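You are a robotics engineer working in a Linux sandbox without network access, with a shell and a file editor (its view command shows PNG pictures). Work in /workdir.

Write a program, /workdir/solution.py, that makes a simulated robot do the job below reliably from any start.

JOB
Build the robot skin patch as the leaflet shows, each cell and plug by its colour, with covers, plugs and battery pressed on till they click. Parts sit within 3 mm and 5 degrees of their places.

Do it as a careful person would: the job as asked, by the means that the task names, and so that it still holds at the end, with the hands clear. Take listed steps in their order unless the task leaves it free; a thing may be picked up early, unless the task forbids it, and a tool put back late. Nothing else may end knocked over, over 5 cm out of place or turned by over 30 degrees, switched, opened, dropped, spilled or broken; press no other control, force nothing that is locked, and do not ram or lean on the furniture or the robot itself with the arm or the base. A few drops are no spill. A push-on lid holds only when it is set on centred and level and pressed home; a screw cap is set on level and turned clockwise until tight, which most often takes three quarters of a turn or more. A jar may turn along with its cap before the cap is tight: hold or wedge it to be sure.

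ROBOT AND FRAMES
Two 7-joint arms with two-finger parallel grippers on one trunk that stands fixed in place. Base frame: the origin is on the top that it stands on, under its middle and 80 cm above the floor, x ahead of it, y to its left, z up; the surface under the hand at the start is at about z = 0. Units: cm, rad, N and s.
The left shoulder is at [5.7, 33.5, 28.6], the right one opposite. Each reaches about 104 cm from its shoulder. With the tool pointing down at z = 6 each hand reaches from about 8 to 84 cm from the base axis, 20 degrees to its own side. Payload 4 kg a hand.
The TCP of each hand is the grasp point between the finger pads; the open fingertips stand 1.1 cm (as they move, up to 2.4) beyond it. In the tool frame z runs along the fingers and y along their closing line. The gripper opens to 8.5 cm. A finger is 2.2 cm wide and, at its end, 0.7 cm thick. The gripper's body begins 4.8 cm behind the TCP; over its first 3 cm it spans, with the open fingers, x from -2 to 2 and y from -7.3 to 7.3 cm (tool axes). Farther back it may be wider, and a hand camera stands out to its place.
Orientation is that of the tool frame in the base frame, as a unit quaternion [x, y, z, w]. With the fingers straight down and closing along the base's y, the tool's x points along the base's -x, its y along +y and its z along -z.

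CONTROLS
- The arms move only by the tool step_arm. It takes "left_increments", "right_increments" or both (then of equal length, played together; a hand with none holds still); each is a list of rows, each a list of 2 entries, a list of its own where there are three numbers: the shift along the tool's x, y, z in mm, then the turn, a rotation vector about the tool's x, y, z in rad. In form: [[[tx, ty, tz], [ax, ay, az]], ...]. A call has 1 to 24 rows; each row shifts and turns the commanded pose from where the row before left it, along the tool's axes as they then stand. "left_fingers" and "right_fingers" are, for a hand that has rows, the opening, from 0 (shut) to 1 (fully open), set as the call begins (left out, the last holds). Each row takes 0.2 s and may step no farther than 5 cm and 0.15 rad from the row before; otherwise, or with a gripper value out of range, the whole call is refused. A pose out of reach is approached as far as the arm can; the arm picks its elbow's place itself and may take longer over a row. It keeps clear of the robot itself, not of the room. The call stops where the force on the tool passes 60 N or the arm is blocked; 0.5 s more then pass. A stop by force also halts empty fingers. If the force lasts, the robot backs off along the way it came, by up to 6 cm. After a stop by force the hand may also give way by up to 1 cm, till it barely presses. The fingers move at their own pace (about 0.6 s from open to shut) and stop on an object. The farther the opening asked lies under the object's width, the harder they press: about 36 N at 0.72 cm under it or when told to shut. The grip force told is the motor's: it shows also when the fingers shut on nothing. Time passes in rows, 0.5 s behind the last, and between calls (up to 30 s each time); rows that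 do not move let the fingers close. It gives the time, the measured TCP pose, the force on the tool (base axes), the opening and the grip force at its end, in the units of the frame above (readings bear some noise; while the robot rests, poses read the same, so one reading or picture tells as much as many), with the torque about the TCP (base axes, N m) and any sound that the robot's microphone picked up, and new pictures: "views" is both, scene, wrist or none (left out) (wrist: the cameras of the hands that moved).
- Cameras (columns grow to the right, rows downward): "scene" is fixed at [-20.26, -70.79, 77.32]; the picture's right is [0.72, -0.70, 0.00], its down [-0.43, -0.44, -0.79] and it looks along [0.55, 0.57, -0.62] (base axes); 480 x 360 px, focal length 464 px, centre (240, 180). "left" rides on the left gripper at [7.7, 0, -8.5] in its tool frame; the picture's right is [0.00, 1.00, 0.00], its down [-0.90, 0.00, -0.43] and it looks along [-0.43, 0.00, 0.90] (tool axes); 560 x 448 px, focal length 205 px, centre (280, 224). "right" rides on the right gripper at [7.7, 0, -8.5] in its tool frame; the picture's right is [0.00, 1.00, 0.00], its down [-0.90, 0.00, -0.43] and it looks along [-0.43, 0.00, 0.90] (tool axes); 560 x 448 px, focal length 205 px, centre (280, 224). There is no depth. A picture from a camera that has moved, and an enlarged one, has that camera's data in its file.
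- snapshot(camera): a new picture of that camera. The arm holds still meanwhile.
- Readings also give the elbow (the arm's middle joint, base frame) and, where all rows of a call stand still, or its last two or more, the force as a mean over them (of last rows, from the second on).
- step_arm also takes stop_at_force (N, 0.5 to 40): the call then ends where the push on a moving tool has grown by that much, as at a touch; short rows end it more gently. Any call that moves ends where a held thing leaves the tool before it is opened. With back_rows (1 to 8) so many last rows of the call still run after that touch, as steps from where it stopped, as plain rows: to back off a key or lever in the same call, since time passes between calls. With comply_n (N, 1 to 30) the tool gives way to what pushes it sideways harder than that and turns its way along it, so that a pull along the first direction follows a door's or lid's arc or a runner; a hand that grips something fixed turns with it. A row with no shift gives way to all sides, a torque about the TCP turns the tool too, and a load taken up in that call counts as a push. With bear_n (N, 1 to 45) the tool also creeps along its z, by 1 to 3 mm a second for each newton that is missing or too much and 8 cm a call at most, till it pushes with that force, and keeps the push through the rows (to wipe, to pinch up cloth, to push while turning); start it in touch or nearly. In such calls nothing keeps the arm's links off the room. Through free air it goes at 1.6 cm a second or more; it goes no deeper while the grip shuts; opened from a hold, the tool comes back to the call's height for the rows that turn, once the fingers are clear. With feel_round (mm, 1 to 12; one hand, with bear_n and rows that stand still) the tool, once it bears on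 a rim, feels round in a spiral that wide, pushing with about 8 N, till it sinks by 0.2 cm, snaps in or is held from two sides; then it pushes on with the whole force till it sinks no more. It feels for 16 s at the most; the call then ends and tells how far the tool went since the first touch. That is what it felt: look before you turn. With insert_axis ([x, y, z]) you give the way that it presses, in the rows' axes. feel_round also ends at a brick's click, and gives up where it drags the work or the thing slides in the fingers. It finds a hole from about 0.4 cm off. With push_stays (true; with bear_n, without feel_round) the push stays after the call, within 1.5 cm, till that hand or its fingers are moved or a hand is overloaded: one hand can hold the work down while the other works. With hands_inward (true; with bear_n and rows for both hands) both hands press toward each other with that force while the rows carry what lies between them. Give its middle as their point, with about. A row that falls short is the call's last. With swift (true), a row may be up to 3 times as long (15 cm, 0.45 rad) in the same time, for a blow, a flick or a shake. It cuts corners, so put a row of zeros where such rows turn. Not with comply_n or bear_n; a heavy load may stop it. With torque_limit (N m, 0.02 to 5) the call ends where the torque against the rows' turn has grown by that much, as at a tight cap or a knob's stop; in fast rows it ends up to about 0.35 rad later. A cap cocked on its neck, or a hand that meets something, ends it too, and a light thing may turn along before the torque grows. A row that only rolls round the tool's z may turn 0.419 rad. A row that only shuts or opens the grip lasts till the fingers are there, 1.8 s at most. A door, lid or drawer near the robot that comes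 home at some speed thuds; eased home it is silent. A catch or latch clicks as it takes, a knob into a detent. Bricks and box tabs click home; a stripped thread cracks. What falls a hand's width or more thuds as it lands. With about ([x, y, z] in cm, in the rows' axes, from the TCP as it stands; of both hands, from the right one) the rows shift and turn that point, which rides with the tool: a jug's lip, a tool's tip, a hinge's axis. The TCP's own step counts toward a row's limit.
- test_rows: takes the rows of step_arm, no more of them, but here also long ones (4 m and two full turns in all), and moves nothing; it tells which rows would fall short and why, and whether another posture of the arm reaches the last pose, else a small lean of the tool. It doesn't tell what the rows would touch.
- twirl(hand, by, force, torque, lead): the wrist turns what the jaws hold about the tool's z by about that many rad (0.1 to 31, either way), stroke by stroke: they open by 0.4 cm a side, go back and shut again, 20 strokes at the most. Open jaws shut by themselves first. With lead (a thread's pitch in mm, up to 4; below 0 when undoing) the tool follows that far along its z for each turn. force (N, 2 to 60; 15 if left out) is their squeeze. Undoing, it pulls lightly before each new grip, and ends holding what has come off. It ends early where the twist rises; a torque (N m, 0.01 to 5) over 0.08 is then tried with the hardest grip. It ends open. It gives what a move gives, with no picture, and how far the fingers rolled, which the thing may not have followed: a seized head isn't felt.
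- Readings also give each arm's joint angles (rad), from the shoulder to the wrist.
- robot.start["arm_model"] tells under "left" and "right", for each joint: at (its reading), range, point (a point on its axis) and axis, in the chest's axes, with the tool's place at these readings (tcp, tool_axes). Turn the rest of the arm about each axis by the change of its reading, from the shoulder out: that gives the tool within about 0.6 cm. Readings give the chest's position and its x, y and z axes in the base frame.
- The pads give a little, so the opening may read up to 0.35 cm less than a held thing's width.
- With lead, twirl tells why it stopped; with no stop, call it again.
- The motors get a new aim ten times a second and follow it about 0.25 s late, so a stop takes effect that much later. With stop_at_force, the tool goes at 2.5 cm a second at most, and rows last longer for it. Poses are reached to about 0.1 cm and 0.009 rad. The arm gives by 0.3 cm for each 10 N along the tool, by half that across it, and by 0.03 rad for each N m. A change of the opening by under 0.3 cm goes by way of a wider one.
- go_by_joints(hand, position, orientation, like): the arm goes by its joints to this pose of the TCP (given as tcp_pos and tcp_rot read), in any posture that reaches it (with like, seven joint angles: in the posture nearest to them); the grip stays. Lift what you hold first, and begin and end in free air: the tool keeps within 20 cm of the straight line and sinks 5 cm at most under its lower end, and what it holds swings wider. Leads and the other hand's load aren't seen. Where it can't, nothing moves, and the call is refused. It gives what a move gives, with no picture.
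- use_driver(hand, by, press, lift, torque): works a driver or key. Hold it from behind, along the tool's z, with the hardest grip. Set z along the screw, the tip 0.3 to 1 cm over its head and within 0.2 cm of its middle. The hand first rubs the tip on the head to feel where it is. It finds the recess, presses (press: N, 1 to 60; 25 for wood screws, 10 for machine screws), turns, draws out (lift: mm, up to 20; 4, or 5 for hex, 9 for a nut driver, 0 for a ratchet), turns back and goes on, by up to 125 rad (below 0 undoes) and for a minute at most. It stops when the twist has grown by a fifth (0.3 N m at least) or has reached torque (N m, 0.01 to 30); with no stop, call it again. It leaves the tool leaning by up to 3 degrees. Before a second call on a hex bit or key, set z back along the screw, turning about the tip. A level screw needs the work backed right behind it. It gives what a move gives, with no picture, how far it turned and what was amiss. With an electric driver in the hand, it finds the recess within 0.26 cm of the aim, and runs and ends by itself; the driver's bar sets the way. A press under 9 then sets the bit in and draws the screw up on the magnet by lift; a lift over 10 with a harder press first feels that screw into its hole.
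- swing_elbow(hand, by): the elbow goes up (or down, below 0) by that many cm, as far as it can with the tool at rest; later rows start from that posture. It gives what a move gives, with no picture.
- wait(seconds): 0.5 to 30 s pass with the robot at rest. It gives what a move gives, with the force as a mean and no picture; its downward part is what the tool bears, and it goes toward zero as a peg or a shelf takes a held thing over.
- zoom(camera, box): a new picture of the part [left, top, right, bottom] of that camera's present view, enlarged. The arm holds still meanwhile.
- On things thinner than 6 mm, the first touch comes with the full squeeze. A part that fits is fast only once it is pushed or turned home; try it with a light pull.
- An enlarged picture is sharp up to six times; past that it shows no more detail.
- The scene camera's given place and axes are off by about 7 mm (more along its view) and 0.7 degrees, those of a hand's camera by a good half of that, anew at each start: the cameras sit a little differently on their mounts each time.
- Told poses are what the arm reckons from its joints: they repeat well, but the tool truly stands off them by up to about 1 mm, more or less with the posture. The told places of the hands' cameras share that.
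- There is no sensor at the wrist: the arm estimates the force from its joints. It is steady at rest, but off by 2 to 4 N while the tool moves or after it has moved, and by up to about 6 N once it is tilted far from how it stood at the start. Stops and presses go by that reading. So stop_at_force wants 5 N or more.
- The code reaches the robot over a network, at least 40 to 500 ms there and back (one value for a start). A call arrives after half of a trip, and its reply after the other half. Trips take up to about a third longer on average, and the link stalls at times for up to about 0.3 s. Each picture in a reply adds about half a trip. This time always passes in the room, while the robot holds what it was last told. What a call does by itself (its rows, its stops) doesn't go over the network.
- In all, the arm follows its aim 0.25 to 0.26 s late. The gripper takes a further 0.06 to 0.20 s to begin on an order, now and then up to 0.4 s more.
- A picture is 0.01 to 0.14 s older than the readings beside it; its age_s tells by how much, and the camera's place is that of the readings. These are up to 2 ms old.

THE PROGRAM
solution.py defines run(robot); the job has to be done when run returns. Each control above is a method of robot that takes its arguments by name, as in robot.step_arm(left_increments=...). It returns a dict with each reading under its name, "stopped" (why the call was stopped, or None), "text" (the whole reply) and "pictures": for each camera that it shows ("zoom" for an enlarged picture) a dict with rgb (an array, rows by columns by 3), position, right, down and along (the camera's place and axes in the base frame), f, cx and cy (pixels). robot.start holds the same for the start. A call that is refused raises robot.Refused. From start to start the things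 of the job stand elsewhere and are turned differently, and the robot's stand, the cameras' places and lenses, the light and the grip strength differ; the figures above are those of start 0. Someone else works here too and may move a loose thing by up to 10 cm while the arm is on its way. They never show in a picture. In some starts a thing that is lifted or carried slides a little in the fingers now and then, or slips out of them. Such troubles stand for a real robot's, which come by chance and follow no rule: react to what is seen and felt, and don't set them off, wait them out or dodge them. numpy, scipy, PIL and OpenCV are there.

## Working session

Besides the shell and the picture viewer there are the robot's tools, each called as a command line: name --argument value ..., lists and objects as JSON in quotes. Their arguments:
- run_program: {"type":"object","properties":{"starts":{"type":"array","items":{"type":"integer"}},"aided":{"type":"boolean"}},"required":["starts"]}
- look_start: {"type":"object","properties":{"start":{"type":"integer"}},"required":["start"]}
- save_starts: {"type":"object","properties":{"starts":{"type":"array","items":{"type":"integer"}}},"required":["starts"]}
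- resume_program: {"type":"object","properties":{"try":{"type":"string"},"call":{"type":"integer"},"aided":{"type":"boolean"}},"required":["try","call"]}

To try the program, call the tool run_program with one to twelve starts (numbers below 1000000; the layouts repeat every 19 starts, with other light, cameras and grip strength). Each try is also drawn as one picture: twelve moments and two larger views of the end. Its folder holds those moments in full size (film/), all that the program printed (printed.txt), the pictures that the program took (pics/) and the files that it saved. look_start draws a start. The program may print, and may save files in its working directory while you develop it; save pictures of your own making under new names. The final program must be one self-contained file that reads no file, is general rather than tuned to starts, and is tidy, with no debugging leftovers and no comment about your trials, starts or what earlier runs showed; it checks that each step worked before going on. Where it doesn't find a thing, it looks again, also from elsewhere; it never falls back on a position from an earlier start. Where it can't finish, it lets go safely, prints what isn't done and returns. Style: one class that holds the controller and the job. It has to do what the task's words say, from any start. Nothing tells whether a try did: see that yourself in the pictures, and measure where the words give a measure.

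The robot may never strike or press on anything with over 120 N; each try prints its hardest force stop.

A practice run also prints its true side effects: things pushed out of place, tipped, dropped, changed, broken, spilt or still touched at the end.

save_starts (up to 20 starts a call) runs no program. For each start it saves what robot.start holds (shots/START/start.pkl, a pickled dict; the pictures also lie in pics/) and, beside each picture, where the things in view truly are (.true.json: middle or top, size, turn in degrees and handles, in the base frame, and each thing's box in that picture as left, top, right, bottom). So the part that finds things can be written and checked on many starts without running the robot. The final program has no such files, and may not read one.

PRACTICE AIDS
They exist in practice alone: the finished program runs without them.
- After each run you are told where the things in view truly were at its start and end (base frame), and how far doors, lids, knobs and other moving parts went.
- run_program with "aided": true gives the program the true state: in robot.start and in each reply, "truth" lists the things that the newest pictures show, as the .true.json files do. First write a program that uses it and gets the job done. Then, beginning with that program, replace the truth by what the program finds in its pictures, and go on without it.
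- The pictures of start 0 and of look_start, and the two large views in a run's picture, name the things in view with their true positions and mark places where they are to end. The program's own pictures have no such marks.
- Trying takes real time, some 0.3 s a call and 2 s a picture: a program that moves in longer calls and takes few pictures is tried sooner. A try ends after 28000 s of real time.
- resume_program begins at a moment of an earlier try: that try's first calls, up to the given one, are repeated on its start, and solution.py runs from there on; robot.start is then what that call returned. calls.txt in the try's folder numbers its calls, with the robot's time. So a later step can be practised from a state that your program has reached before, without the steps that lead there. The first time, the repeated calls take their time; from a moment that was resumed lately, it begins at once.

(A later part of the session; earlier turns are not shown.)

run_program --starts '[0]'

```text
start 0: the program ran to its end; ended at 888 s after 581 calls; force stops 0; side effects: none; picture: runs/013_start0/film.png
truly, at the start (base frame, cm): skin carrier middle [28.1, 2.6, 1.0], turned -90.0 degrees; range cell middle [27.5, 33.3, 1.5], turned 5.0 degrees; force cell middle [38.4, 29.1, 1.5], turned -90.0 degrees; heat cell middle [33.7, 46.0, 1.5], turned -104.0 degrees; force cell middle [27.7, 41.9, 1.5], turned -175.0 degrees; force cell middle [29.2, 27.9, 1.5], turned -89.0 degrees; range cell middle [38.3, 35.9, 1.5], turned -90.0 degrees; heat cell middle [33.3, 21.7, 1.5], turned -97.0 degrees; skin hub middle [22.7, -24.7, 1.5], turned -7.0 degrees; cell cover middle [40.8, -17.8, 1.4], turned -12.0 degrees; cell cover middle [37.3, -26.6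, 1.5], turned -94.0 degrees; cell cover middle [38.6, -34.8, 1.5], turned -70.0 degrees; cell cover middle [36.0, -43.1, 1.5], turned 67.0 degrees; cell cover middle [30.3, -19.1, 1.5], turned -94.0 degrees; cell cover middle [29.8, -26.1, 1.5], turned -94.0 degrees; cell cover middle [29.3, -33.1, 1.5], turned -94.0 degrees
truly, at the end (base frame, cm): skin carrier middle [28.1, 2.6, 1.0], turned -90.0 degrees; range cell middle [28.1, 6.6, 2.3], turned -30.0 degrees; force cell middle [32.9, 9.4, 2.3], turned -150.0 degrees; heat cell middle [23.3, 3.8, 2.3], turned 150.0 degrees; force cell middle [28.1, 12.1, 2.3], turned 90.0 degrees; force cell middle [28.1, 0.9, 2.3], turned -150.0 degrees; range cell middle [23.2, 9.4, 2.3], turned -150.0 degrees; heat cell middle [33.0, 3.8, 2.3], turned -150.0 degrees; skin hub middle [31.0, -6.6, 2.3], turned -90.0 degrees; cell cover middle [28.1, 1.0, 2.4], turned 150.0 degrees; cell cover middle [32.9, 9.4, 2.4], turned -30.0 degrees; cell cover middle [23.2, 9.3, 2.4], turned -91.0 degrees; cell cover middle [23.3, 3.7, 2.4], turned 149.0 degrees; cell cover middle [28.1, 6.6, 2.4], turned -90.0 degrees; cell cover middle [33.0, 3.8, 2.4], turned -150.0 degrees; cell cover middle [28.0, 12.2, 2.4], turned 30.0 degrees
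The skin patch is built.
```

View /workdir/runs/013_start0/film.png

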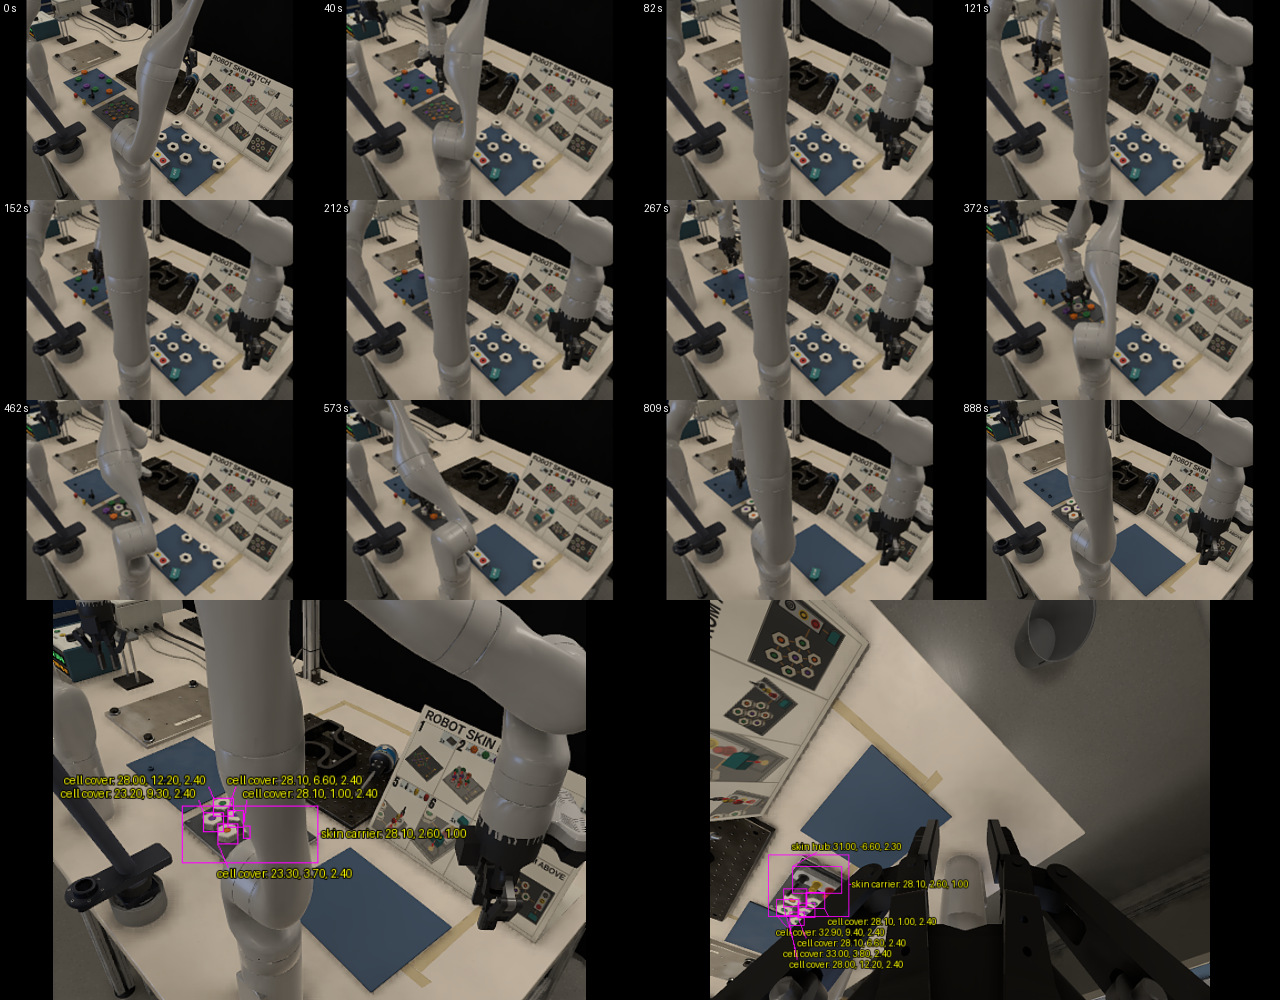

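```bash
cd /workdir; grep -E "^(END|CARRIER|CRASH)|FAILED|NOT|DETOUR|PRESS|LOOKED|SET_|pop|NONE" runs/013_start0/log.txt | cut -c1-170; awk '/^== /{n++} n==9' runs/013_start0/log.txt | cut -c1-200
```

```text
CARRIER right True [28.22, 2.84, 1.42] tilt 0.0 yaw -89.3 corr [-0.18, 0.13, -0.37] [-0.28, -0.31, -0.1]
CARRIER left True [28.15, 2.56, 1.42] tilt 0.0 yaw -89.4 corr [-0.02, 0.15, 0.18] [0.09, 0.17, 0.06]
END purple cell done try 1 cpu 16 real 185
END green cell done try 1 cpu 18 real 226
END orange cell done try 1 cpu 19 real 269
END green cell done try 1 cpu 21 real 313
END green cell done try 1 cpu 23 real 360
END purple cell done try 1 cpu 24 real 406
END orange cell done try 1 cpu 25 real 476
END cover done try 1 cpu 28 real 568
END cover done try 1 cpu 29 real 651
END cover done try 1 cpu 32 real 738
END cover done try 1 cpu 33 real 812
END cover done try 1 cpu 36 real 872
END cover done try 1 cpu 37 real 952
END cover done try 1 cpu 39 real 1044
END hub done try 1 cpu 48 real 1179
END red plug done try 1 cpu 50 real 1231
END yellow plug done try 1 cpu 52 real 1282
  SET_DOWN
END black plug empty try 1 cpu 54 real 1323
  SET_DOWN
END black plug empty try 2 cpu 56 real 1364
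END black plug done try 3 cpu 58 real 1411
END battery done try 1 cpu 61 real 1479
== cover [1.6, 0.0] c250
    c251 r t385.2 9 [37.52, -15.07, 10.39] F[-0.4, 1.7, 1.1] w4.67   
    c252 zoom #76
    c253 r t386.8 4 [40.48, -21.64, 10.35] F[2.9, 1.5, -1.2] w4.67   
    c254 zoom #77
  seen cover [40.8, -17.6, 1.3] t15 s0.54
  plan right 1.8 pick [41.09, -17.09, 3.67] tilt 14.2 yaw -40.0 place [28.44, 0.92, 4.7] tilt 9.0 yaw 120.7
    c255 r t388.9 1 [40.47, -21.62, 10.35] F[3.3, 1.1, -0.9] w5.08 {'right_fingers': 0.5952941176470589}  
    c256 r t392.4 14 [41.81, -16.27, 8.05] F[0.4, -1.2, 1.2] w5.08   
    c257 zoom #78
  fit pick s0.60 d[0.0, 0.04, -0.07] r[0.5, -1.1, 0.4]
    c258 r t393.5 2 [41.59, -16.38, 7.57] F[1.4, 0.1, 1.1] w5.08   
    c259 r t396.1 10 [40.95, -17.1, 3.57] F[0.5, 2.0, 0.3] w5.08 {'stop_at_force': 7}  
    c260 r t397.8 1 [40.95, -17.1, 3.6] F[0.8, 1.9, 0.3] w4.16 {'right_fingers': 0.0}  
    c261 r t399.1 4 [41.32, -16.71, 5.56] F[1.8, 0.5, -0.4] w4.16   
    c262 r t404.6 24 [29.04, 0.19, 9.39] F[1.0, 0.5, 0.3] w4.16   
    c263 r t405.6 2 [28.47, 0.96, 9.65] F[0.6, 1.3, -0.2] w4.16   
    c264 r t406.8 3 [28.36, 0.9, 14.13] F[-0.7, 2.1, 0.3] w4.16   
    c265 r t410.3 J [28.45, 0.88, 14.16] F[-1.1, -0.2, 1.5] w4.16   
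    c266 r t411.5 3 [28.37, 0.91, 9.69] F[0.6, -0.2, 0.8] w4.16   
    c267 zoom #79
  fit measure_grip s0.58 d[0.04, 0.13, 0.02] r[0.4, 1.4, -0.2]
    c268 zoom #80
  fit measure_slot s0.51 d[0.05, -0.12, -0.01] r[0.1, -0.1, -0.1]
    c269 r t413.2 4 [28.35, 0.73, 6.97] F[0.7, 0.0, 0.3] w4.16   
    c270 zoom #81
  fit measure_grip s0.59 d[-0.0, 0.0, 0.02] r[-0.1, 0.1, 0.0]
    c271 r t414.3 2 [28.32, 0.72, 6.54] F[2.1, 0.3, 1.0] w4.16   
    c272 r t416.7 9 [28.37, 0.74, 5.03] F[-1.1, 0.3, 5.7] w4.16 {'stop_at_force': 7}  
    c273 r t418.4 6 [28.42, 0.67, 4.94] F[-1.8, -2.1, 13.9] w4.16 {'bear_n': 14}  
    c274 r t420.2 6 [28.46, 0.57, 4.52] F[-0.3, -6.2, 18.6] w4.16 {'bear_n': 19}  ['heard: snap']
  seat ok togo [0.11, -0.1, -0.14] ['snap']
    c275 r t421.8 1 [28.46, 0.55, 4.51] F[0.7, 1.5, 0.9] w4.67 {'right_fingers': 0.548235294117647}  
    c276 r t423.2 4 [28.31, 0.65, 7.12] F[-0.5, 2.1, 0.7] w4.67   
    c277 r t424.1 2 [28.32, 0.68, 11.09] F[-1.5, 3.1, 0.1] w4.67   
    c278 zoom #82
  fit measure_slot s0.53 d[0.05, -0.08, -0.02] r[0.1, -0.1, -0.1]
  fit looks_seated s0.57 d[0.03, -0.01, -0.06] r[-0.2, -0.4, -0.1]
END cover done try 1 cpu 29 real 651
```

```bash
cd /workdir && wc -l src/*.py && cat mk.sh && cat src/f_ctrl.py
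```

```text
  178 src/a_geom.py
  146 src/b_view.py
   72 src/c_parts.py
   19 src/collect.py
  206 src/d_find.py
  252 src/e_plan.py
   75 src/exp1.py
   66 src/exp2.py
   80 src/exp3.py
   34 src/expx.py
  140 src/f_ctrl.py
  328 src/g_job.py
   61 src/z_dev.py
 1657 total
#!/bin/bash
cd /workdir; cat src/{a_geom,b_view,c_parts,d_find,e_plan,f_ctrl,g_job}.py > solution.py
[ "$1" = final ] || cat src/z_dev.py >> solution.py
python -c "import ast;ast.parse(open('solution.py').read())"; wc -l solution.py


# ---------------------------------------------------------------- the robot

WIDE_VIEW = [105, 0, 455, 280]
STILL = [[0, 0, 0], [0, 0, 0]]
HOVER, TOUCH, TRIES = 5.0, 7, 8


class SkinPatchBuilder:
    """Drives the two arms and builds the skin patch."""

    def __init__(self, robot):
        self.robot = robot
        self.now = robot.start
        self.sounds = []
        self.aims = {hand: self.tool(hand) for hand in SIDES}
        self.mounts = {hand: inv(self.tool(hand)) @ camera_pose(robot.start["pictures"][hand]) for hand in SIDES}
        self.corrections = {hand: np.eye(4) for hand in SIDES}
        self.whites = {}
        self.active = None
        self.carriers = {}
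        self.steps = []
        self.loose = []
        self.mats = []
        self.tables = {}
        self.failed = []

    # ------------------------------------------------------------ controller

    def call(self, control, **arguments):
        reply = getattr(self.robot, control)(**arguments)
        for line in reply["text"].splitlines():
            if line.startswith("heard"):
                self.sounds += re.findall("snap|pop", line)
        if "left_tcp_pos" in reply:
            self.now = reply
        return reply

    def tool(self, hand):
        return pose(self.now[hand + "_tcp_pos"], Rotation.from_quat(self.now[hand + "_tcp_rot"]).as_rotvec())

    def width(self, hand):
        return self.now[hand + "_grip_width"]

    def step(self, hand, rows, **options):
        return self.call("step_arm", **{hand + "_increments": rows}, **options)

    def set_fingers(self, hand, width):
        self.step(hand, [STILL], **{hand + "_fingers": min(width / FULL_OPENING, 1.0)})

    def follow(self, hand, poses, stride=4.0, **options):
        """Moves the tool through the poses and tells whether it got there. Rows add to the commanded pose, kept in aims."""
        path = [self.aims[hand]]
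        for B in poses:
            A, (distance, angle) = path[-1], gap(path[-1], B)
            count = int(np.ceil(max(distance / stride, angle / 0.145) - 1e-3))
            path += [between(A, B, (k + 1) / count) for k in range(count)]
        for first in range(0, len(path) - 1, 23):
            leg = path[first:first + 24]
            steps = [inv(A) @ B for A, B in zip(leg, leg[1:])]
            reply = self.step(hand, [[(10 * s[:3, 3]).tolist(), turn_of(s).tolist()] for s in steps] + [STILL], **options)
            distance, angle = gap(self.tool(hand), leg[-1])
            self.aims[hand] = between(leg[-1], self.tool(hand), 1.0 if reply["stopped"] or distance > 0.16 or angle > 0.02 else 0.25)
            if reply["stopped"] or distance > 1.0 or angle > 0.06:
                return False
        return True

    def rearrange(self, hand, T):
        """Goes to T by the joints, into the posture with the elbow up."""
        try:
            self.call("go_by_joints", hand=hand, position=T[:3, 3].tolist(), like=posture(hand, T).tolist(),
                      orientation=Rotation.from_matrix(T[:3, :3]).as_quat().tolist())
        except self.robot.Refused:
            return False
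        self.aims[hand] = self.tool(hand)
        return gap(self.tool(hand), T)[0] < 1.0

    def travel(self, hand, goal, load=None):
        """Goes up as far as the way asks, across and down to goal. A load is the held part's corners in the tool's frame."""
        self.take_turn(hand)
        relief = self.relief(posts=False)
        points = np.vstack([*hand_points(round(self.width(hand), 1))] + ([] if load is None else [load]))
        poses = route(hand, self.aims[hand], goal)
        level = max(T[2, 3] + max(4.3 - P[:, 2].min(), 0.8 - headroom(relief, P)[-1]) for T, P in ((T, apply(T, points)) for T in poses))
        raised = lambda T, z: shifted(T, UP * max(z - T[2, 3], 0))
        poses = [raised(T, level) for T in poses]
        poses[1:-1] = [shifted(T, [-overhang(relief, apply(T, points)), 0, 0]) for T in poses[1:-1]]
        holding = self.width(hand)
        arrived = self.follow(hand, poses + [goal])
        if load is not None and self.width(hand) < holding - 0.4:
            return False
        joints = np.array(self.now[hand + "_joint angles"])
        if not arrived or abs(joints[2]) > 0.9:
            high = max(level + 6, 14)
            self.follow(hand, [raised(self.aims[hand], high)])
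            arrived = self.rearrange(hand, raised(goal, high)) and self.follow(hand, [goal])
        return arrived

    def park_pose(self, hand):
        return stance(hand, np.array([26.0, 54.0 * SIDES[hand], 26.0]), np.zeros(2), 0)

    def take_turn(self, hand):
        """Only one hand works at a time; the other stands aside."""
        if self.active not in (hand, None):
            self.travel(self.active, self.park_pose(self.active))
        self.active = hand

    def unfold(self):
        for hand, side in SIDES.items():
            clear = self.tool(hand)
            clear[:3, 3] = [34, 40 * side, 34]
            self.follow(hand, [clear])
            self.rearrange(hand, self.park_pose(hand))

    def picture(self, hand, target=None, span=None):
        """An enlarged picture from the hand's camera: of span cm around the target, or else of all that the hand leaves free."""
        box = WIDE_VIEW
        if target is not None:
            camera = self.robot.start["pictures"][hand]
            full = np.array(camera["rgb"].shape[1::-1])
            q = apply(inv(self.tool(hand) @ self.mounts[hand] @ self.corrections[hand]), target)
            size = full * np.clip(span * camera["f"] / q[2] / full[1], 1 / 6, 0.7)
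            corner = np.clip([camera["cx"], camera["cy"]] + camera["f"] * q[:2] / q[2] - size / 2, 0, full - size)
            box = [*corner.tolist(), *(corner + size).tolist()]
        picture = self.call("zoom", camera=hand, box=box)["pictures"]["zoom"]
        tool = camera_pose(picture) @ inv(self.mounts[hand])
        white = self.whites.setdefault(hand, white_of(picture["rgb"]))
        return make_view(picture, self.corrections[hand], tool, hand_solids(round(self.width(hand), 1)), white)

    def press(self, hand, force, **options):
        """Presses straight down, starting in touch or nearly."""
        self.step(hand, [STILL] * 6, bear_n=force, insert_axis=(-self.tool(hand)[2, :3]).tolist(), **options)

    def let_go(self, hand, width):
        """Opens the fingers a little and draws them out. After a press the commanded pose lies too low, so the first row is a long one."""
        self.set_fingers(hand, width)
        T = self.tool(hand)
        self.step(hand, [[(rise * way_out(T) @ T[:3, :3]).tolist(), [0, 0, 0]] for rise in (13, 10, 10)] + [STILL])
        self.aims[hand] = self.tool(hand)
```

```bash
cd /workdir && cat src/g_job.py
```

```text
    # ------------------------------------------------------------ what stands where

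    def slots(self):
        return [slot for step in self.steps for slot in step]

    def carrier(self):
        """The carrier's pose as the working hand sees it."""
        return self.carriers.get(self.active, next(iter(self.carriers.values()), None))

    def placed(self, without=None):
        return [Record(kind=s.kind, pose=self.carrier() @ s.pose) for s in self.slots() if s.state != "empty" and s is not without]

    def assembly(self, without=None):
        """The model of the carrier with the parts that are on it."""
        models = [CARRIER] + [moved_shape(s.kind.model, s.pose) for s in self.slots() if s.state != "empty" and s is not without]
        return Record(solids=[s for model in models for s in model.solids], edges=np.vstack([model.edges for model in models]))

    def relief(self, without=None, posts=True, loose=True):
        slabs = [(outline, MAT) for outline in self.mats]
        if self.carriers:
            slabs.append((apply(self.carrier(), at_height(PLATE, 0))[:, :2], WALLS))
        far = max([outline[:, 0].max() + 1.5 for outline, _ in slabs] + [middle_of(part)[0] + 2.5 for part in self.loose], default=40.0)
        return make_relief(slabs, self.placed() + [part for part in self.loose if loose and part is not without], far, posts)

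    def take_in(self, views):
        """Replaces what was known of the loose parts that the views cover with what they show."""
        bare = self.relief(loose=False)
        self.loose = [part for part in self.loose if len(witnesses(views, middle_of(part), 2.0)) < 2]
        marks = [(self.carrier() @ pose([*spot, 0]), [rod(1.1, 0, 0.01)]) for spot in (*SEATS, HUB_POCKET, BATTERY_POCKET)]
        self.loose += find_parts(views, self.loose + self.placed(), marks, lambda spot: min(bare.heights[map_cells(spot)], 3.3))

    def find_carrier(self, hand):
        """Looks for the carrier from one place after another, and by it finds how the hand's camera sits."""
        known = [self.carrier()[:2, 3]] if self.carriers else []
        for x, y in known + [(28, 0), (28, -12), (28, 12), (38, 0), (24, -22), (24, 22)]:
            self.travel(hand, tool_down([x, y, 24], 0))
            self.set_fingers(hand, FULL_OPENING)
            view, model = self.picture(hand), self.assembly()
            fits = [fit([view], model, T, 0.8, leeway([1, 1, 0.5], [0.02, 0.02, 0.1])) for T in carrier_hunches(view)]
            carrier, score = max(fits, key=lambda f: f[1], default=(None, 0))
            if score < 0.4:
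                continue
            views, sightings = [], []
            for twist in (2.0, 0.0, -2.0):
                self.travel(hand, stance(hand, carrier[:3, 3] + 16 * UP, np.zeros(2), twist))
                views.append(self.picture(hand))
                sighting, _ = fit(views[-1:], model, carrier, 1.2, leeway(1, 0.1))
                sightings.append(fit(views[-1:], model, sighting, 0.3, leeway(1, 0.1)))
            if min(score for _, score in sightings) > 0.35:
                correction, self.carriers[hand] = calibrate(views, [T for T, _ in sightings])
                self.corrections[hand] = self.corrections[hand] @ correction
                self.steps = self.steps or leaflet_steps(seat_colours(views, carrier))
                return True
        return False

    def survey(self, hand, x, first):
        """Takes pictures along the hand's side of the table and notes the mats and parts."""
        views = []
        for y in first + 14 * np.arange(5):
            self.travel(hand, tool_down([x, y * SIDES[hand], 24], 0))
            if self.width(hand) < FULL_OPENING - 0.5:
                self.set_fingers(hand, FULL_OPENING)
            views.append(self.picture(hand))
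        own = lambda outline: outline[:, 1].mean() * SIDES[hand] > 0
        self.mats = [outline for outline in self.mats if not own(outline)] + list(filter(own, find_mats(views)))
        self.take_in(views)

    def lacking(self, slots):
        """Whether fewer loose parts are known than these slots still need."""
        needed = [slot.kind for slot in slots if slot.state == "empty"]
        return any(sum(part.kind is kind for part in self.loose) < sum(other is kind for other in needed) for kind in needed)

    def search(self, slots):
        """Surveys the table from other places till the parts for these slots are found."""
        for x, first in ((28, -4), (22, 7), (35, 3)):
            for hand in sorted(SIDES, key=lambda hand: hand != self.active):
                if self.lacking(slots):
                    self.survey(hand, x, first)

    def look_at(self, point, distance, span):
        """Takes two pictures of span cm around the point, with the nearer hand, and notes the parts there."""
        hand = self.active if abs(point[1]) < 12 else "left" if point[1] > 0 else "right"
        views = []
        for T in viewpoints(hand, point, distance, self.relief()):
            self.travel(hand, T)
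            views.append(self.picture(hand, point, span))
        self.take_in(views)
        return views

    def look_around(self, point):
        self.look_at(np.array([*point[:2], 1.5]), 20, 34)

    # ------------------------------------------------------------ moving one part

    def plan(self, part, goal, relief):
        if part.kind.name not in self.tables:
            self.tables[part.kind.name] = grip_table(part.kind)
        return plan_move(part.kind, self.tables[part.kind.name], part.pose, goal, relief, self.active, self.failed)

    def detour(self, part, goal, relief):
        """A move that sets the part down where and how it can be taken on to goal."""
        for poses in resting_places(part.kind, part.pose, relief, np.array([30.0, np.clip(middle_of(part)[1], -30, 30)])):
            onward = [(self.plan(Record(kind=part.kind, pose=T), goal, relief), T) for T in poses]
            for _, T in sorted(((move.cost, T) for move, T in onward if move), key=lambda option: option[0])[:4]:
                move = self.plan(part, T, relief)
                if move:
                    return move, T
        return None, None

    def pick(self, part, move):
        """Takes the part and lifts it a little. Gives its pose in the tool's frame, or None with the hand open and clear."""
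        hand, kind = move.hand, part.kind
        held = inv(move.pick) @ part.pose
        self.take_turn(hand)
        self.set_fingers(hand, kind.width + PICK_PLAY)
        if not self.travel(hand, shifted(move.pick, 4.5 * way_out(move.pick))):
            self.failed.append((hand, move.pick))
            return None
        view = self.picture(hand, middle_of(part), 2 * kind.radius + 5)
        others = bodies([other for other in self.loose + self.placed() if other is not part])
        T, score = fit([view], kind.model, part.pose, 0.5, leeway([0.3, 0.3, 0.05], [0.01, 0.01, 0.03]), others)
        if score < 0.5 * part.score:
            self.follow(hand, [shifted(move.pick, 7 * way_out(move.pick))])
            self.look_around(middle_of(part))
            return None
        grip = T @ inv(held)
        self.follow(hand, [shifted(grip, 4.0 * way_out(grip))])
        if self.follow(hand, [grip], stride=0.5, stop_at_force=TOUCH):
            self.set_fingers(hand, 0)
            if abs(self.width(hand) - kind.width) < 0.3:
                self.follow(hand, [shifted(grip, 2.0 * way_out(grip))], stride=1.0)
        if abs(self.width(hand) - kind.width) < 0.3:
            self.loose = [other for other in self.loose if other is not part]
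            return held
        self.failed.append((hand, move.pick))
        self.let_go(hand, kind.width + PICK_PLAY + 0.3)
        return None

    def holds(self, hand, kind):
        return self.width(hand) > kind.width - 0.35

    def measure_grip(self, hand, kind, held):
        """Where the part now sits between the fingers."""
        view = self.picture(hand, apply(self.tool(hand) @ held, kind.middle), 2 * kind.radius + 4.5)
        tool = view.hand[0][0]
        between_pads = leeway([0.6, 0.1, 0.6], [0.03, 0.3, 0.03], tool)
        T, score = fit([view], kind.model, tool @ held, 0.4, between_pads)
        if score < 0.4:
            pivot = pose(apply(held, kind.middle))
            slid = [tool @ pose([x, 0, z]) @ pivot @ lean(angle) @ inv(pivot) @ held
                    for x, z, angle in product((-0.6, 0, 0.6), (0, 0.7), (-0.5, -0.25, 0, 0.25, 0.5))]
            T, score = max([(T, score)] + [fit([view], kind.model, S, 0.5, between_pads) for S in slid], key=lambda f: f[1])
        return inv(tool) @ T

    def measure_slot(self, hand, slot, blockers):
        """The slot's pose as the hand sees it from here, with the picture; None where the carrier isn't in its place."""
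        goal = self.carrier() @ slot.pose
        view = self.picture(hand, goal[:3, 3], 20)
        level = leeway([0.3, 0.3, 0.04], [0.002, 0.002, 0.01])
        carrier, score = fit([view], self.assembly(slot), self.carrier(), 0.35, level, blockers + bodies(self.loose))
        if score < 0.25:
            return None, view
        if slot.kind in PLUGS.values():
            pocket = pose([*HUB_POCKET, 0])
            plugs = bodies([part for part in self.placed(slot) if part.kind is not HUB])
            carrier = fit([view], HUB.model, carrier @ pocket, 0.2, level, blockers + plugs)[0] @ inv(pocket)
        return carrier @ slot.pose, view

    def carry(self, hand, kind, held, goal, near):
        """Brings the held part over goal. Gives the tool pose that has it there and the grip; no pose if that can't be had."""
        for _ in range(3):
            near = best_aligned(hand, kind, held, goal, near, self.relief())
            if near is None or not self.travel(hand, shifted(near, HOVER * UP), apply(held, kind.corners)) or not self.holds(hand, kind):
                return None, held
            held = self.measure_grip(hand, kind, held)
            if np.all(np.array(gap(aligned(kind, held, goal, near), near)) < [0.25, 0.06]):
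                break
        return near, held

    def seat(self, hand, slot, home):
        """Lowers the held part to home and presses it in. Tells whether it clicked, or else went all the way down."""
        self.sounds.clear()
        done = lambda: self.sounds[-1:] == ["snap"] if slot.kind.clicks else self.tool(hand)[2, 3] < home[2, 3] + 0.2
        self.follow(hand, [shifted(home, 0.1 * UP)], stride=0.25, stop_at_force=TOUCH)
        for force, options in ((14 if slot.kind.clicks else 8, {}), (19, {}), (14, {"feel_round": 3})):
            if self.holds(hand, slot.kind):
                self.press(hand, force, **options)
            if done():
                return True
        return False

    def insert(self, hand, slot, held, home):
        """Puts the held part into the slot. Tells whether it is in, and gives the grip."""
        kind = slot.kind
        for _ in range(3):
            home, held = self.carry(hand, kind, held, self.carrier() @ slot.pose, home)
            if home is None:
                break
            goal, _ = self.measure_slot(hand, slot, [(self.tool(hand) @ held, kind.model.solids)])
            if goal is None:
                self.carriers.clear()
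                break
            home = aligned(kind, held, goal, home)
            self.follow(hand, [shifted(home, HOVER * UP), shifted(home, (kind.entry + 0.8) * UP)], stride=1.5)
            if not self.holds(hand, kind):
                break
            held = self.measure_grip(hand, kind, held)
            home = aligned(kind, held, goal, home)
            self.follow(hand, [shifted(home, (kind.entry + 0.4) * UP)])
            if self.seat(hand, slot, home):
                return True, held
            self.let_go(hand, 0)
        return False, held

    def set_down(self, hand, kind, held, goals, near):
        """Puts the held part down at the first of these poses that the hand can serve."""
        for goal in goals:
            home, held = self.carry(hand, kind, held, goal, near)
            if home is not None or not self.holds(hand, kind):
                break
        else:
            home = shifted(self.tool(hand), -UP * apply(self.tool(hand) @ held, kind.corners)[:, 2].min())
        if home is not None:
            self.follow(hand, [shifted(home, 4 * UP)])
            self.follow(hand, [shifted(home, -0.3 * UP)], stride=0.3, stop_at_force=5)
        T = self.tool(hand) @ held
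        self.let_go(hand, kind.width + PICK_PLAY)
        self.loose.append(Record(kind=kind, pose=T, score=0.4))

    def looks_seated(self, hand, slot):
        """Whether a picture shows the part level and at home in the slot."""
        model = slot.kind.model
        goal, view = self.measure_slot(hand, slot, [(self.carrier() @ slot.pose, model.solids)])
        if goal is None:
            return False
        T, score = fit([view], model, goal, 0.4, leeway(0.2, 0.04), bodies(self.placed(slot)))
        return score > 0.25 and gap(T, goal)[0] < 0.3 and T[2, 2] > np.cos(0.1)

    def press_home(self, slot):
        """Presses on a placed part with the shut fingers. Tells whether it clicked."""
        top = apply(self.carrier() @ slot.pose, [0, 0, slot.kind.corners[:, 2].max()])
        relief = self.relief()
        options = [(hand, stance(hand, top + UP * (fingertip(0) + 0.7), np.zeros(2), twist)) for hand in SIDES for twist in np.arange(-4, 5) * 0.5]
        hand, T = min(options, key=lambda o: strain(*o) + crowding(relief, o[1], 0) + 2 * (o[0] != self.active))
        self.take_turn(hand)
        self.set_fingers(hand, 0)
        self.sounds.clear()
        if self.travel(hand, shifted(T, 2 * UP)):
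            self.follow(hand, [shifted(T, -0.6 * UP)], stride=0.25, stop_at_force=TOUCH)
            self.press(hand, 18)
            self.let_go(hand, 0)
        return self.sounds[-1:] == ["snap"]

    def fill(self, slot):
        """One go at finding a part for the slot, bringing it there and checking it."""
        kind = slot.kind
        self.search([slot])
        trouble = lambda part: sum(distance_to(part, T[:3, 3]) < 3 for _, T in self.failed)
        choices = [part for part in self.loose if part.kind is kind]
        if not choices:
            return
        spot = middle_of(min(choices, key=lambda part: (trouble(part), part.score < 0.42, distance_to(part, self.carrier()[:3, 3]))))
        self.look_at(spot, 9, 2 * kind.radius + 11)
        part = min((part for part in self.loose if part.kind is kind), key=lambda part: distance_to(part, spot), default=None)
        if part is None or distance_to(part, spot) > 2.5:
            self.look_around(spot)
            return
        goal, relief = self.carrier() @ slot.pose, self.relief(without=part)
        move, stopover = self.plan(part, goal, relief), None
        if move is None:
            move, stopover = self.detour(part, goal, relief)
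        if move is None:
            self.failed.append((None, part.pose))
            return
        hand, held = move.hand, self.pick(part, move)
        if held is None:
            return
        if stopover is not None:
            self.set_down(hand, kind, held, [stopover], move.place)
            return
        inserted, held = self.insert(hand, slot, held, move.place)
        if inserted:
            self.let_go(hand, kind.width + PLACE_PLAY)
            slot.state = "loose" if kind.clicks and self.sounds[-1:] != ["snap"] else "done"
            self.follow(hand, [shifted(self.tool(hand), 4 * UP)])
            if self.looks_seated(hand, slot) and (slot.state == "done" or self.press_home(slot)):
                slot.state = "done"
                return
            slot.state = "empty"
            self.look_at(apply(goal, kind.middle), 9, 2 * kind.radius + 11)
        elif self.holds(hand, kind):
            places = resting_places(kind, self.tool(hand) @ held, self.relief(), middle_of(part)[:2])
            self.set_down(hand, kind, held, [T for poses in places for T in poses], self.tool(hand))
        else:
            spot = self.tool(hand)[:3, 3]
            self.let_go(hand, kind.width + PICK_PLAY)
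            self.look_around(spot)

    # ------------------------------------------------------------ the job

    def build(self):
        self.unfold()
        for hand in ("right", "left"):
            if not self.find_carrier(hand):
                return
            self.survey(hand, 28, 0)
        self.search(self.slots())
        for step in self.steps:
            while any(slot.state != "done" for slot in step):
                slot = min((slot for slot in step if slot.state != "done"), key=lambda slot: slot.tries // 3)
                if slot.tries >= TRIES:
                    return
                slot.tries += 1
                self.fill(slot)
                if not self.carriers and not all(self.find_carrier(hand) for hand in SIDES):
                    return

    def finish(self):
        self.take_turn(None)
        undone = [slot.kind.name for slot in self.slots() if slot.state != "done"] if self.steps else ["all (no carrier found)"]
        print("Not done: " + ", ".join(undone) if undone else "The skin patch is built.")


def run(robot):
    builder = SkinPatchBuilder(robot)
    builder.build()
    builder.finish()
```

```bash
cd /workdir && cat src/a_geom.py src/c_parts.py
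```

```text
import re
from functools import lru_cache
from itertools import permutations, product
from types import SimpleNamespace as Record

import cv2
import numpy as np
from scipy.ndimage import binary_fill_holes, gaussian_filter1d
from scipy.optimize import least_squares
from scipy.spatial.transform import Rotation

UP = np.array([0.0, 0.0, 1.0])


# ---------------------------------------------------------------- poses (4 x 4, cm)

def pose(xyz=(0, 0, 0), turn=(0, 0, 0)):
    """A pose from a place and a rotation vector."""
    T = np.eye(4)
    T[:3, :3] = cv2.Rodrigues(np.array(turn, float))[0]
    T[:3, 3] = xyz
    return T


def spin(angle):
    return pose(turn=(0, 0, angle))


def lean(angle):
    return pose(turn=(0, angle, 0))


def shifted(T, by):
    return pose(by) @ T


def inv(T):
    out = np.eye(4)
    out[:3, :3] = T[:3, :3].T
    out[:3, 3] = -T[:3, :3].T @ T[:3, 3]
    return out


def apply(T, points):
    return np.asarray(points, float) @ T[:3, :3].T + T[:3, 3]


def turn_of(T):
    return Rotation.from_matrix(T[:3, :3]).as_rotvec()


def gap(A, B):
    """Distance and angle between two poses."""
    return np.linalg.norm(A[:3, 3] - B[:3, 3]), np.linalg.norm(turn_of(inv(A) @ B))


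def between(A, B, share):
    T = A @ pose(turn=share * turn_of(inv(A) @ B))
    T[:3, 3] += share * (B[:3, 3] - A[:3, 3])
    return T


def swing(a, b):
    """The shortest turn from the direction a to the direction b."""
    axis = np.cross(a, b)
    return pose(turn=unit(axis) * np.arctan2(np.linalg.norm(axis), np.dot(a, b)))


def unit(v):
    v = np.asarray(v, float)
    return v / np.maximum(np.linalg.norm(v, axis=-1, keepdims=True), 1e-9)


def wrap(angle):
    return (angle + np.pi) % (2 * np.pi) - np.pi


def tool_down(xyz, heading, tilt=0.0):
    """The tool pointing down with its camera toward heading; a positive tilt lowers the camera."""
    return pose(xyz) @ spin(heading) @ lean(tilt) @ pose(turn=(np.pi, 0, 0))


# ---------------------------------------------------------------- shapes

def ngon(radius, n=40, phase=0.0):
    a = phase + 2 * np.pi * np.arange(n) / n
    return radius * np.c_[np.cos(a), np.sin(a)]


def hexagon(across):
    """A hexagon with flats that face along x."""
    return ngon(across / np.sqrt(3), 6, np.pi / 6)


def keyed(width, length, cut):
    """A rectangle with its (+x, +y) corner cut off."""
    x, y = width / 2, length / 2
    return np.array([[-x, -y], [x, -y], [x, y - cut], [x - cut, y], [-x, y]])


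def rectangle(width, length):
    return np.array([[-1, -1], [1, -1], [1, 1], [-1, 1]]) * [width / 2, length / 2]


def at_height(outline, z):
    return np.c_[outline, np.full(len(outline), z)]


def edge_samples(starts, ends, side1, side2, smooth, spacing):
    """Rows of point, direction, the two faces' normals and whether the edge shows only as an outline."""
    rows = []
    for a, b, n1, n2 in zip(starts, ends, side1, side2):
        count = max(1, int(np.linalg.norm(b - a) / spacing))
        points = a + ((np.arange(count) + 0.5) / count)[:, None] * (b - a)
        rows.append(np.c_[points, np.tile(np.r_[unit(b - a), n1, n2, smooth], (count, 1))])
    return np.vstack(rows)


def mark(outline, z, spacing=0.15):
    """The edge of a flat mark on an upward face."""
    ring = at_height(outline, z)
    ups = np.tile(UP, (len(ring), 1))
    return edge_samples(ring, np.roll(ring, -1, 0), ups, ups, 0, spacing)


def solid(*rings, spacing=0.15, dome=None):
    """A convex solid from (outline, height) rings, bottom first; rings from index dome on are rounded."""
    rings = [at_height(outline, z) for outline, z in rings]
    n = len(rings[0])
    bands = [unit(np.cross(np.roll(a, -1, 0) - a, b - a)) for a, b in zip(rings, rings[1:])]
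    faces = [np.tile(-UP, (n, 1))] + bands + [np.tile(UP, (n, 1))]
    edges = [edge_samples(ring, np.roll(ring, -1, 0), faces[k], faces[k + 1], dome is not None and k >= dome, spacing)
             for k, ring in enumerate(rings)]
    edges += [edge_samples(a, b, band, np.roll(band, 1, 0), n > 8, spacing)
              for a, b, band in zip(rings, rings[1:], bands) if np.linalg.norm(b[0] - a[0]) > spacing]
    normals = np.vstack([-UP] + bands + [UP])
    anchors = np.vstack([rings[0][0]] + rings[:-1] + [rings[-1][0]])
    corners = np.vstack(rings)
    middle = (corners.min(0) + corners.max(0)) / 2
    return Record(edges=np.vstack(edges), normals=normals, offsets=(normals * anchors).sum(1), corners=corners,
                  middle=middle, radius=np.linalg.norm(corners - middle, axis=1).max())


def shape(solids, marks=()):
    return Record(solids=solids, edges=np.vstack([s.edges for s in solids] + list(marks)))


def moved_edges(edges, T):
    out = edges.copy()
    out[:, :12] = (edges[:, :12].reshape(-1, 4, 3) @ T[:3, :3].T).reshape(-1, 12)
    out[:, :3] += T[:3, 3]
    return out


def moved_shape(model, T):
    solids = []
    for s in model.solids:
        normals = s.normals @ T[:3, :3].T
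        solids.append(Record(normals=normals, offsets=s.offsets + normals @ T[:3, 3], middle=apply(T, s.middle), radius=s.radius))
    return Record(solids=solids, edges=moved_edges(model.edges, T))


def hidden(points, eye, blockers, margin):
    """Which points have one of the blockers, (pose, solids) pairs grown by margin, between them and the eye."""
    out = np.zeros(len(points), bool)
    for T, solids in blockers:
        back = inv(T)
        P, E = apply(back, points), apply(back, eye)
        ways = unit(E - P)
        for s in solids:
            near = np.flatnonzero(~out & (np.linalg.norm(np.cross(s.middle - P, ways), axis=1) < s.radius + 2 * abs(margin)))
            depth = s.offsets + margin - P[near] @ s.normals.T
            rate = (E - P[near]) @ s.normals.T
            t = depth / np.where(np.abs(rate) < 1e-9, 1e-9, rate)
            enter = np.where(rate < 0, t, 0).max(1, initial=0)
            leave = np.where(rate >= 0, t, 1).min(1, initial=1)
            out[near[enter < leave]] = True
    return out


# ---------------------------------------------------------------- the kit (a part's origin is under its middle)

DECK, WALLS, MAT = 1.42, 2.0, 0.6
SEATS = np.vstack([[0, 0], ngon(5.6, 6)]) + [-4.0, 0]
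HUB_POCKET, BATTERY_POCKET = np.array([9.2, 2.79]), np.array([9.2, -6.78])
SOCKETS = {"red": (-3.64, 0.49), "yellow": (-0.21, 0.57), "black": (3.23, 0.7)}
CELL_COLOURS = ("green", "orange", "purple")


def rod(radius, low, high, bevel=0.0):
    rings = [(ngon(radius, 24), low), (ngon(radius, 24), high - bevel)]
    return solid(*rings, *([(ngon(radius - bevel, 24), high)] if bevel else []))


def trace(a, b, trim):
    """The two long edges of a copper trace from a to b, without its ends."""
    edges = mark(rectangle(np.linalg.norm(b - a) - 2 * trim, 0.41), 0, 0.2)
    return moved_edges(edges[np.abs(edges[:, 3]) > 0.5], pose([*(a + b) / 2, 0], [0, 0, np.arctan2(*(b - a)[::-1])]))


def make_kind(name, colour, model, grip, order, clicks=False, entry=0.5):
    """A kind of part: grip is the width, first heading, half length and height range of its gripping faces,
    order the number of turns that leave it the same, and entry how far it sinks from first touch to home."""
    corners = np.vstack([s.corners for s in model.solids])
    width, heading, half, low, high = grip
    return Record(name=name, colour=colour, model=model, corners=corners, width=width, heading=heading, half=half,
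                  low=low, high=high, middle=np.array([0, 0, (low + high) / 2]), order=order, clicks=clicks, entry=entry,
                  radius=np.linalg.norm(corners[:, :2], axis=1).max())


def make_plug(colour, pin, radius, *top):
    tip = solid((ngon(pin - 0.1, 24), 0), (ngon(pin, 24), 0.1), (ngon(pin, 24), 1.0))
    model = shape([tip, rod(radius, 1.0, 2.72, 0.1), *top])
    return make_kind(colour + " plug", colour, model, (1.7, 0, 0, 1.0, 2.62), 24, True, 1.0)


CELL_SHAPE = shape([solid((hexagon(2.81), 0), (hexagon(3.01), 0.1), (hexagon(3.01), 1.385), (hexagon(2.81), 1.485)),
                    rod(0.76, 1.485, 1.83, 0.1)], [mark(ngon(0.145, 8) + dot, 1.485) for dot in ngon(1.153, 6)])
CELLS = {colour: make_kind(colour + " cell", colour, CELL_SHAPE, (3.0, np.pi / 2, 0.87, 0.1, 1.39), 6) for colour in CELL_COLOURS}
COVER = make_kind("cover", "white", shape([solid((hexagon(4.19), 0), (hexagon(4.19), 1.72), (hexagon(3.95), 1.845))],
                                          [mark(ngon(0.905, 30), 1.845)]), (4.16, np.pi / 2, 1.2, 0, 1.72), 6, True, 1.5)
HUB = make_kind("hub", "white", shape([solid((keyed(4.0, 10.88, 0.9), 0), (keyed(4.0, 10.88, 0.9), 1.69))],
                                      [mark(ngon(r, 30) + [0, y], 1.69) for y, mouth in SOCKETS.values() for r in (1.265, mouth)]),
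                (4.0, np.pi / 2, 4.5, 0, 1.69), 1)
BATTERY = make_kind("battery", "teal", shape([solid((keyed(4.43, 3.02, 0.9), 0), (keyed(4.43, 3.02, 0.9), 1.86))]),
                    (3.0, 0, 1.3, 0, 1.86), 1, True)
PLUGS = {"red": make_plug("red", 0.34, 0.87),
         "yellow": make_plug("yellow", 0.43, 0.85, solid(*[(ngon(0.61 * np.cos(a), 24), 2.8 + 0.61 * np.sin(a))
                                                           for a in np.linspace(-0.13, 1.4, 6)], dome=1)),
         "black": make_plug("black", 0.52, 0.85, rod(0.33, 2.72, 5.72))}
HOLDER = make_kind("holder", "blue", shape([rod(1.0, 0, 1.0, 0.07)], [mark(ngon(0.6, 24), 0.87)]), (2.0, 0, 0, 0, 1.0), 24)
KINDS = [HUB, COVER, BATTERY, *CELLS.values(), PLUGS["black"], PLUGS["red"], PLUGS["yellow"], HOLDER]
CARRIER = shape([], [mark(ngon(0.81, 20) + spot, 0) for spot in [*SEATS, HUB_POCKET, BATTERY_POCKET]]
                + [mark(ngon(0.178, 6) + seat + dot, 0) for seat in SEATS for dot in ngon(1.148, 6)]
                + [trace(a, b, 2.15) for k, a in enumerate(SEATS) for b in SEATS[:k] if np.linalg.norm(a - b) < 6]
                + [trace(SEATS[1] + [2.2, 0], np.array([6.4, 0]), 0), trace(HUB_POCKET - [0, 1], HUB_POCKET - [0, 5], 0)])


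def leaflet_steps(seat_colours):
    """The leaflet's steps in order, each a list of slots: a kind of part and its pose on the carrier."""
    steps = [[(CELLS[colour], [*seat, 0]) for seat, colour in zip(SEATS, seat_colours)],
             [(COVER, [*seat, 0]) for seat in SEATS],
             [(HUB, [*HUB_POCKET, 0])],
             [(PLUGS[colour], [*(HUB_POCKET + [0, y]), 0.69]) for colour, (y, _) in SOCKETS.items()],
             [(BATTERY, [*BATTERY_POCKET, 0])]]
    return [[Record(kind=kind, pose=pose(xyz), state="empty", tries=0) for kind, xyz in step] for step in steps]


def middle_of(part):
    return apply(part.pose, part.kind.middle)
```

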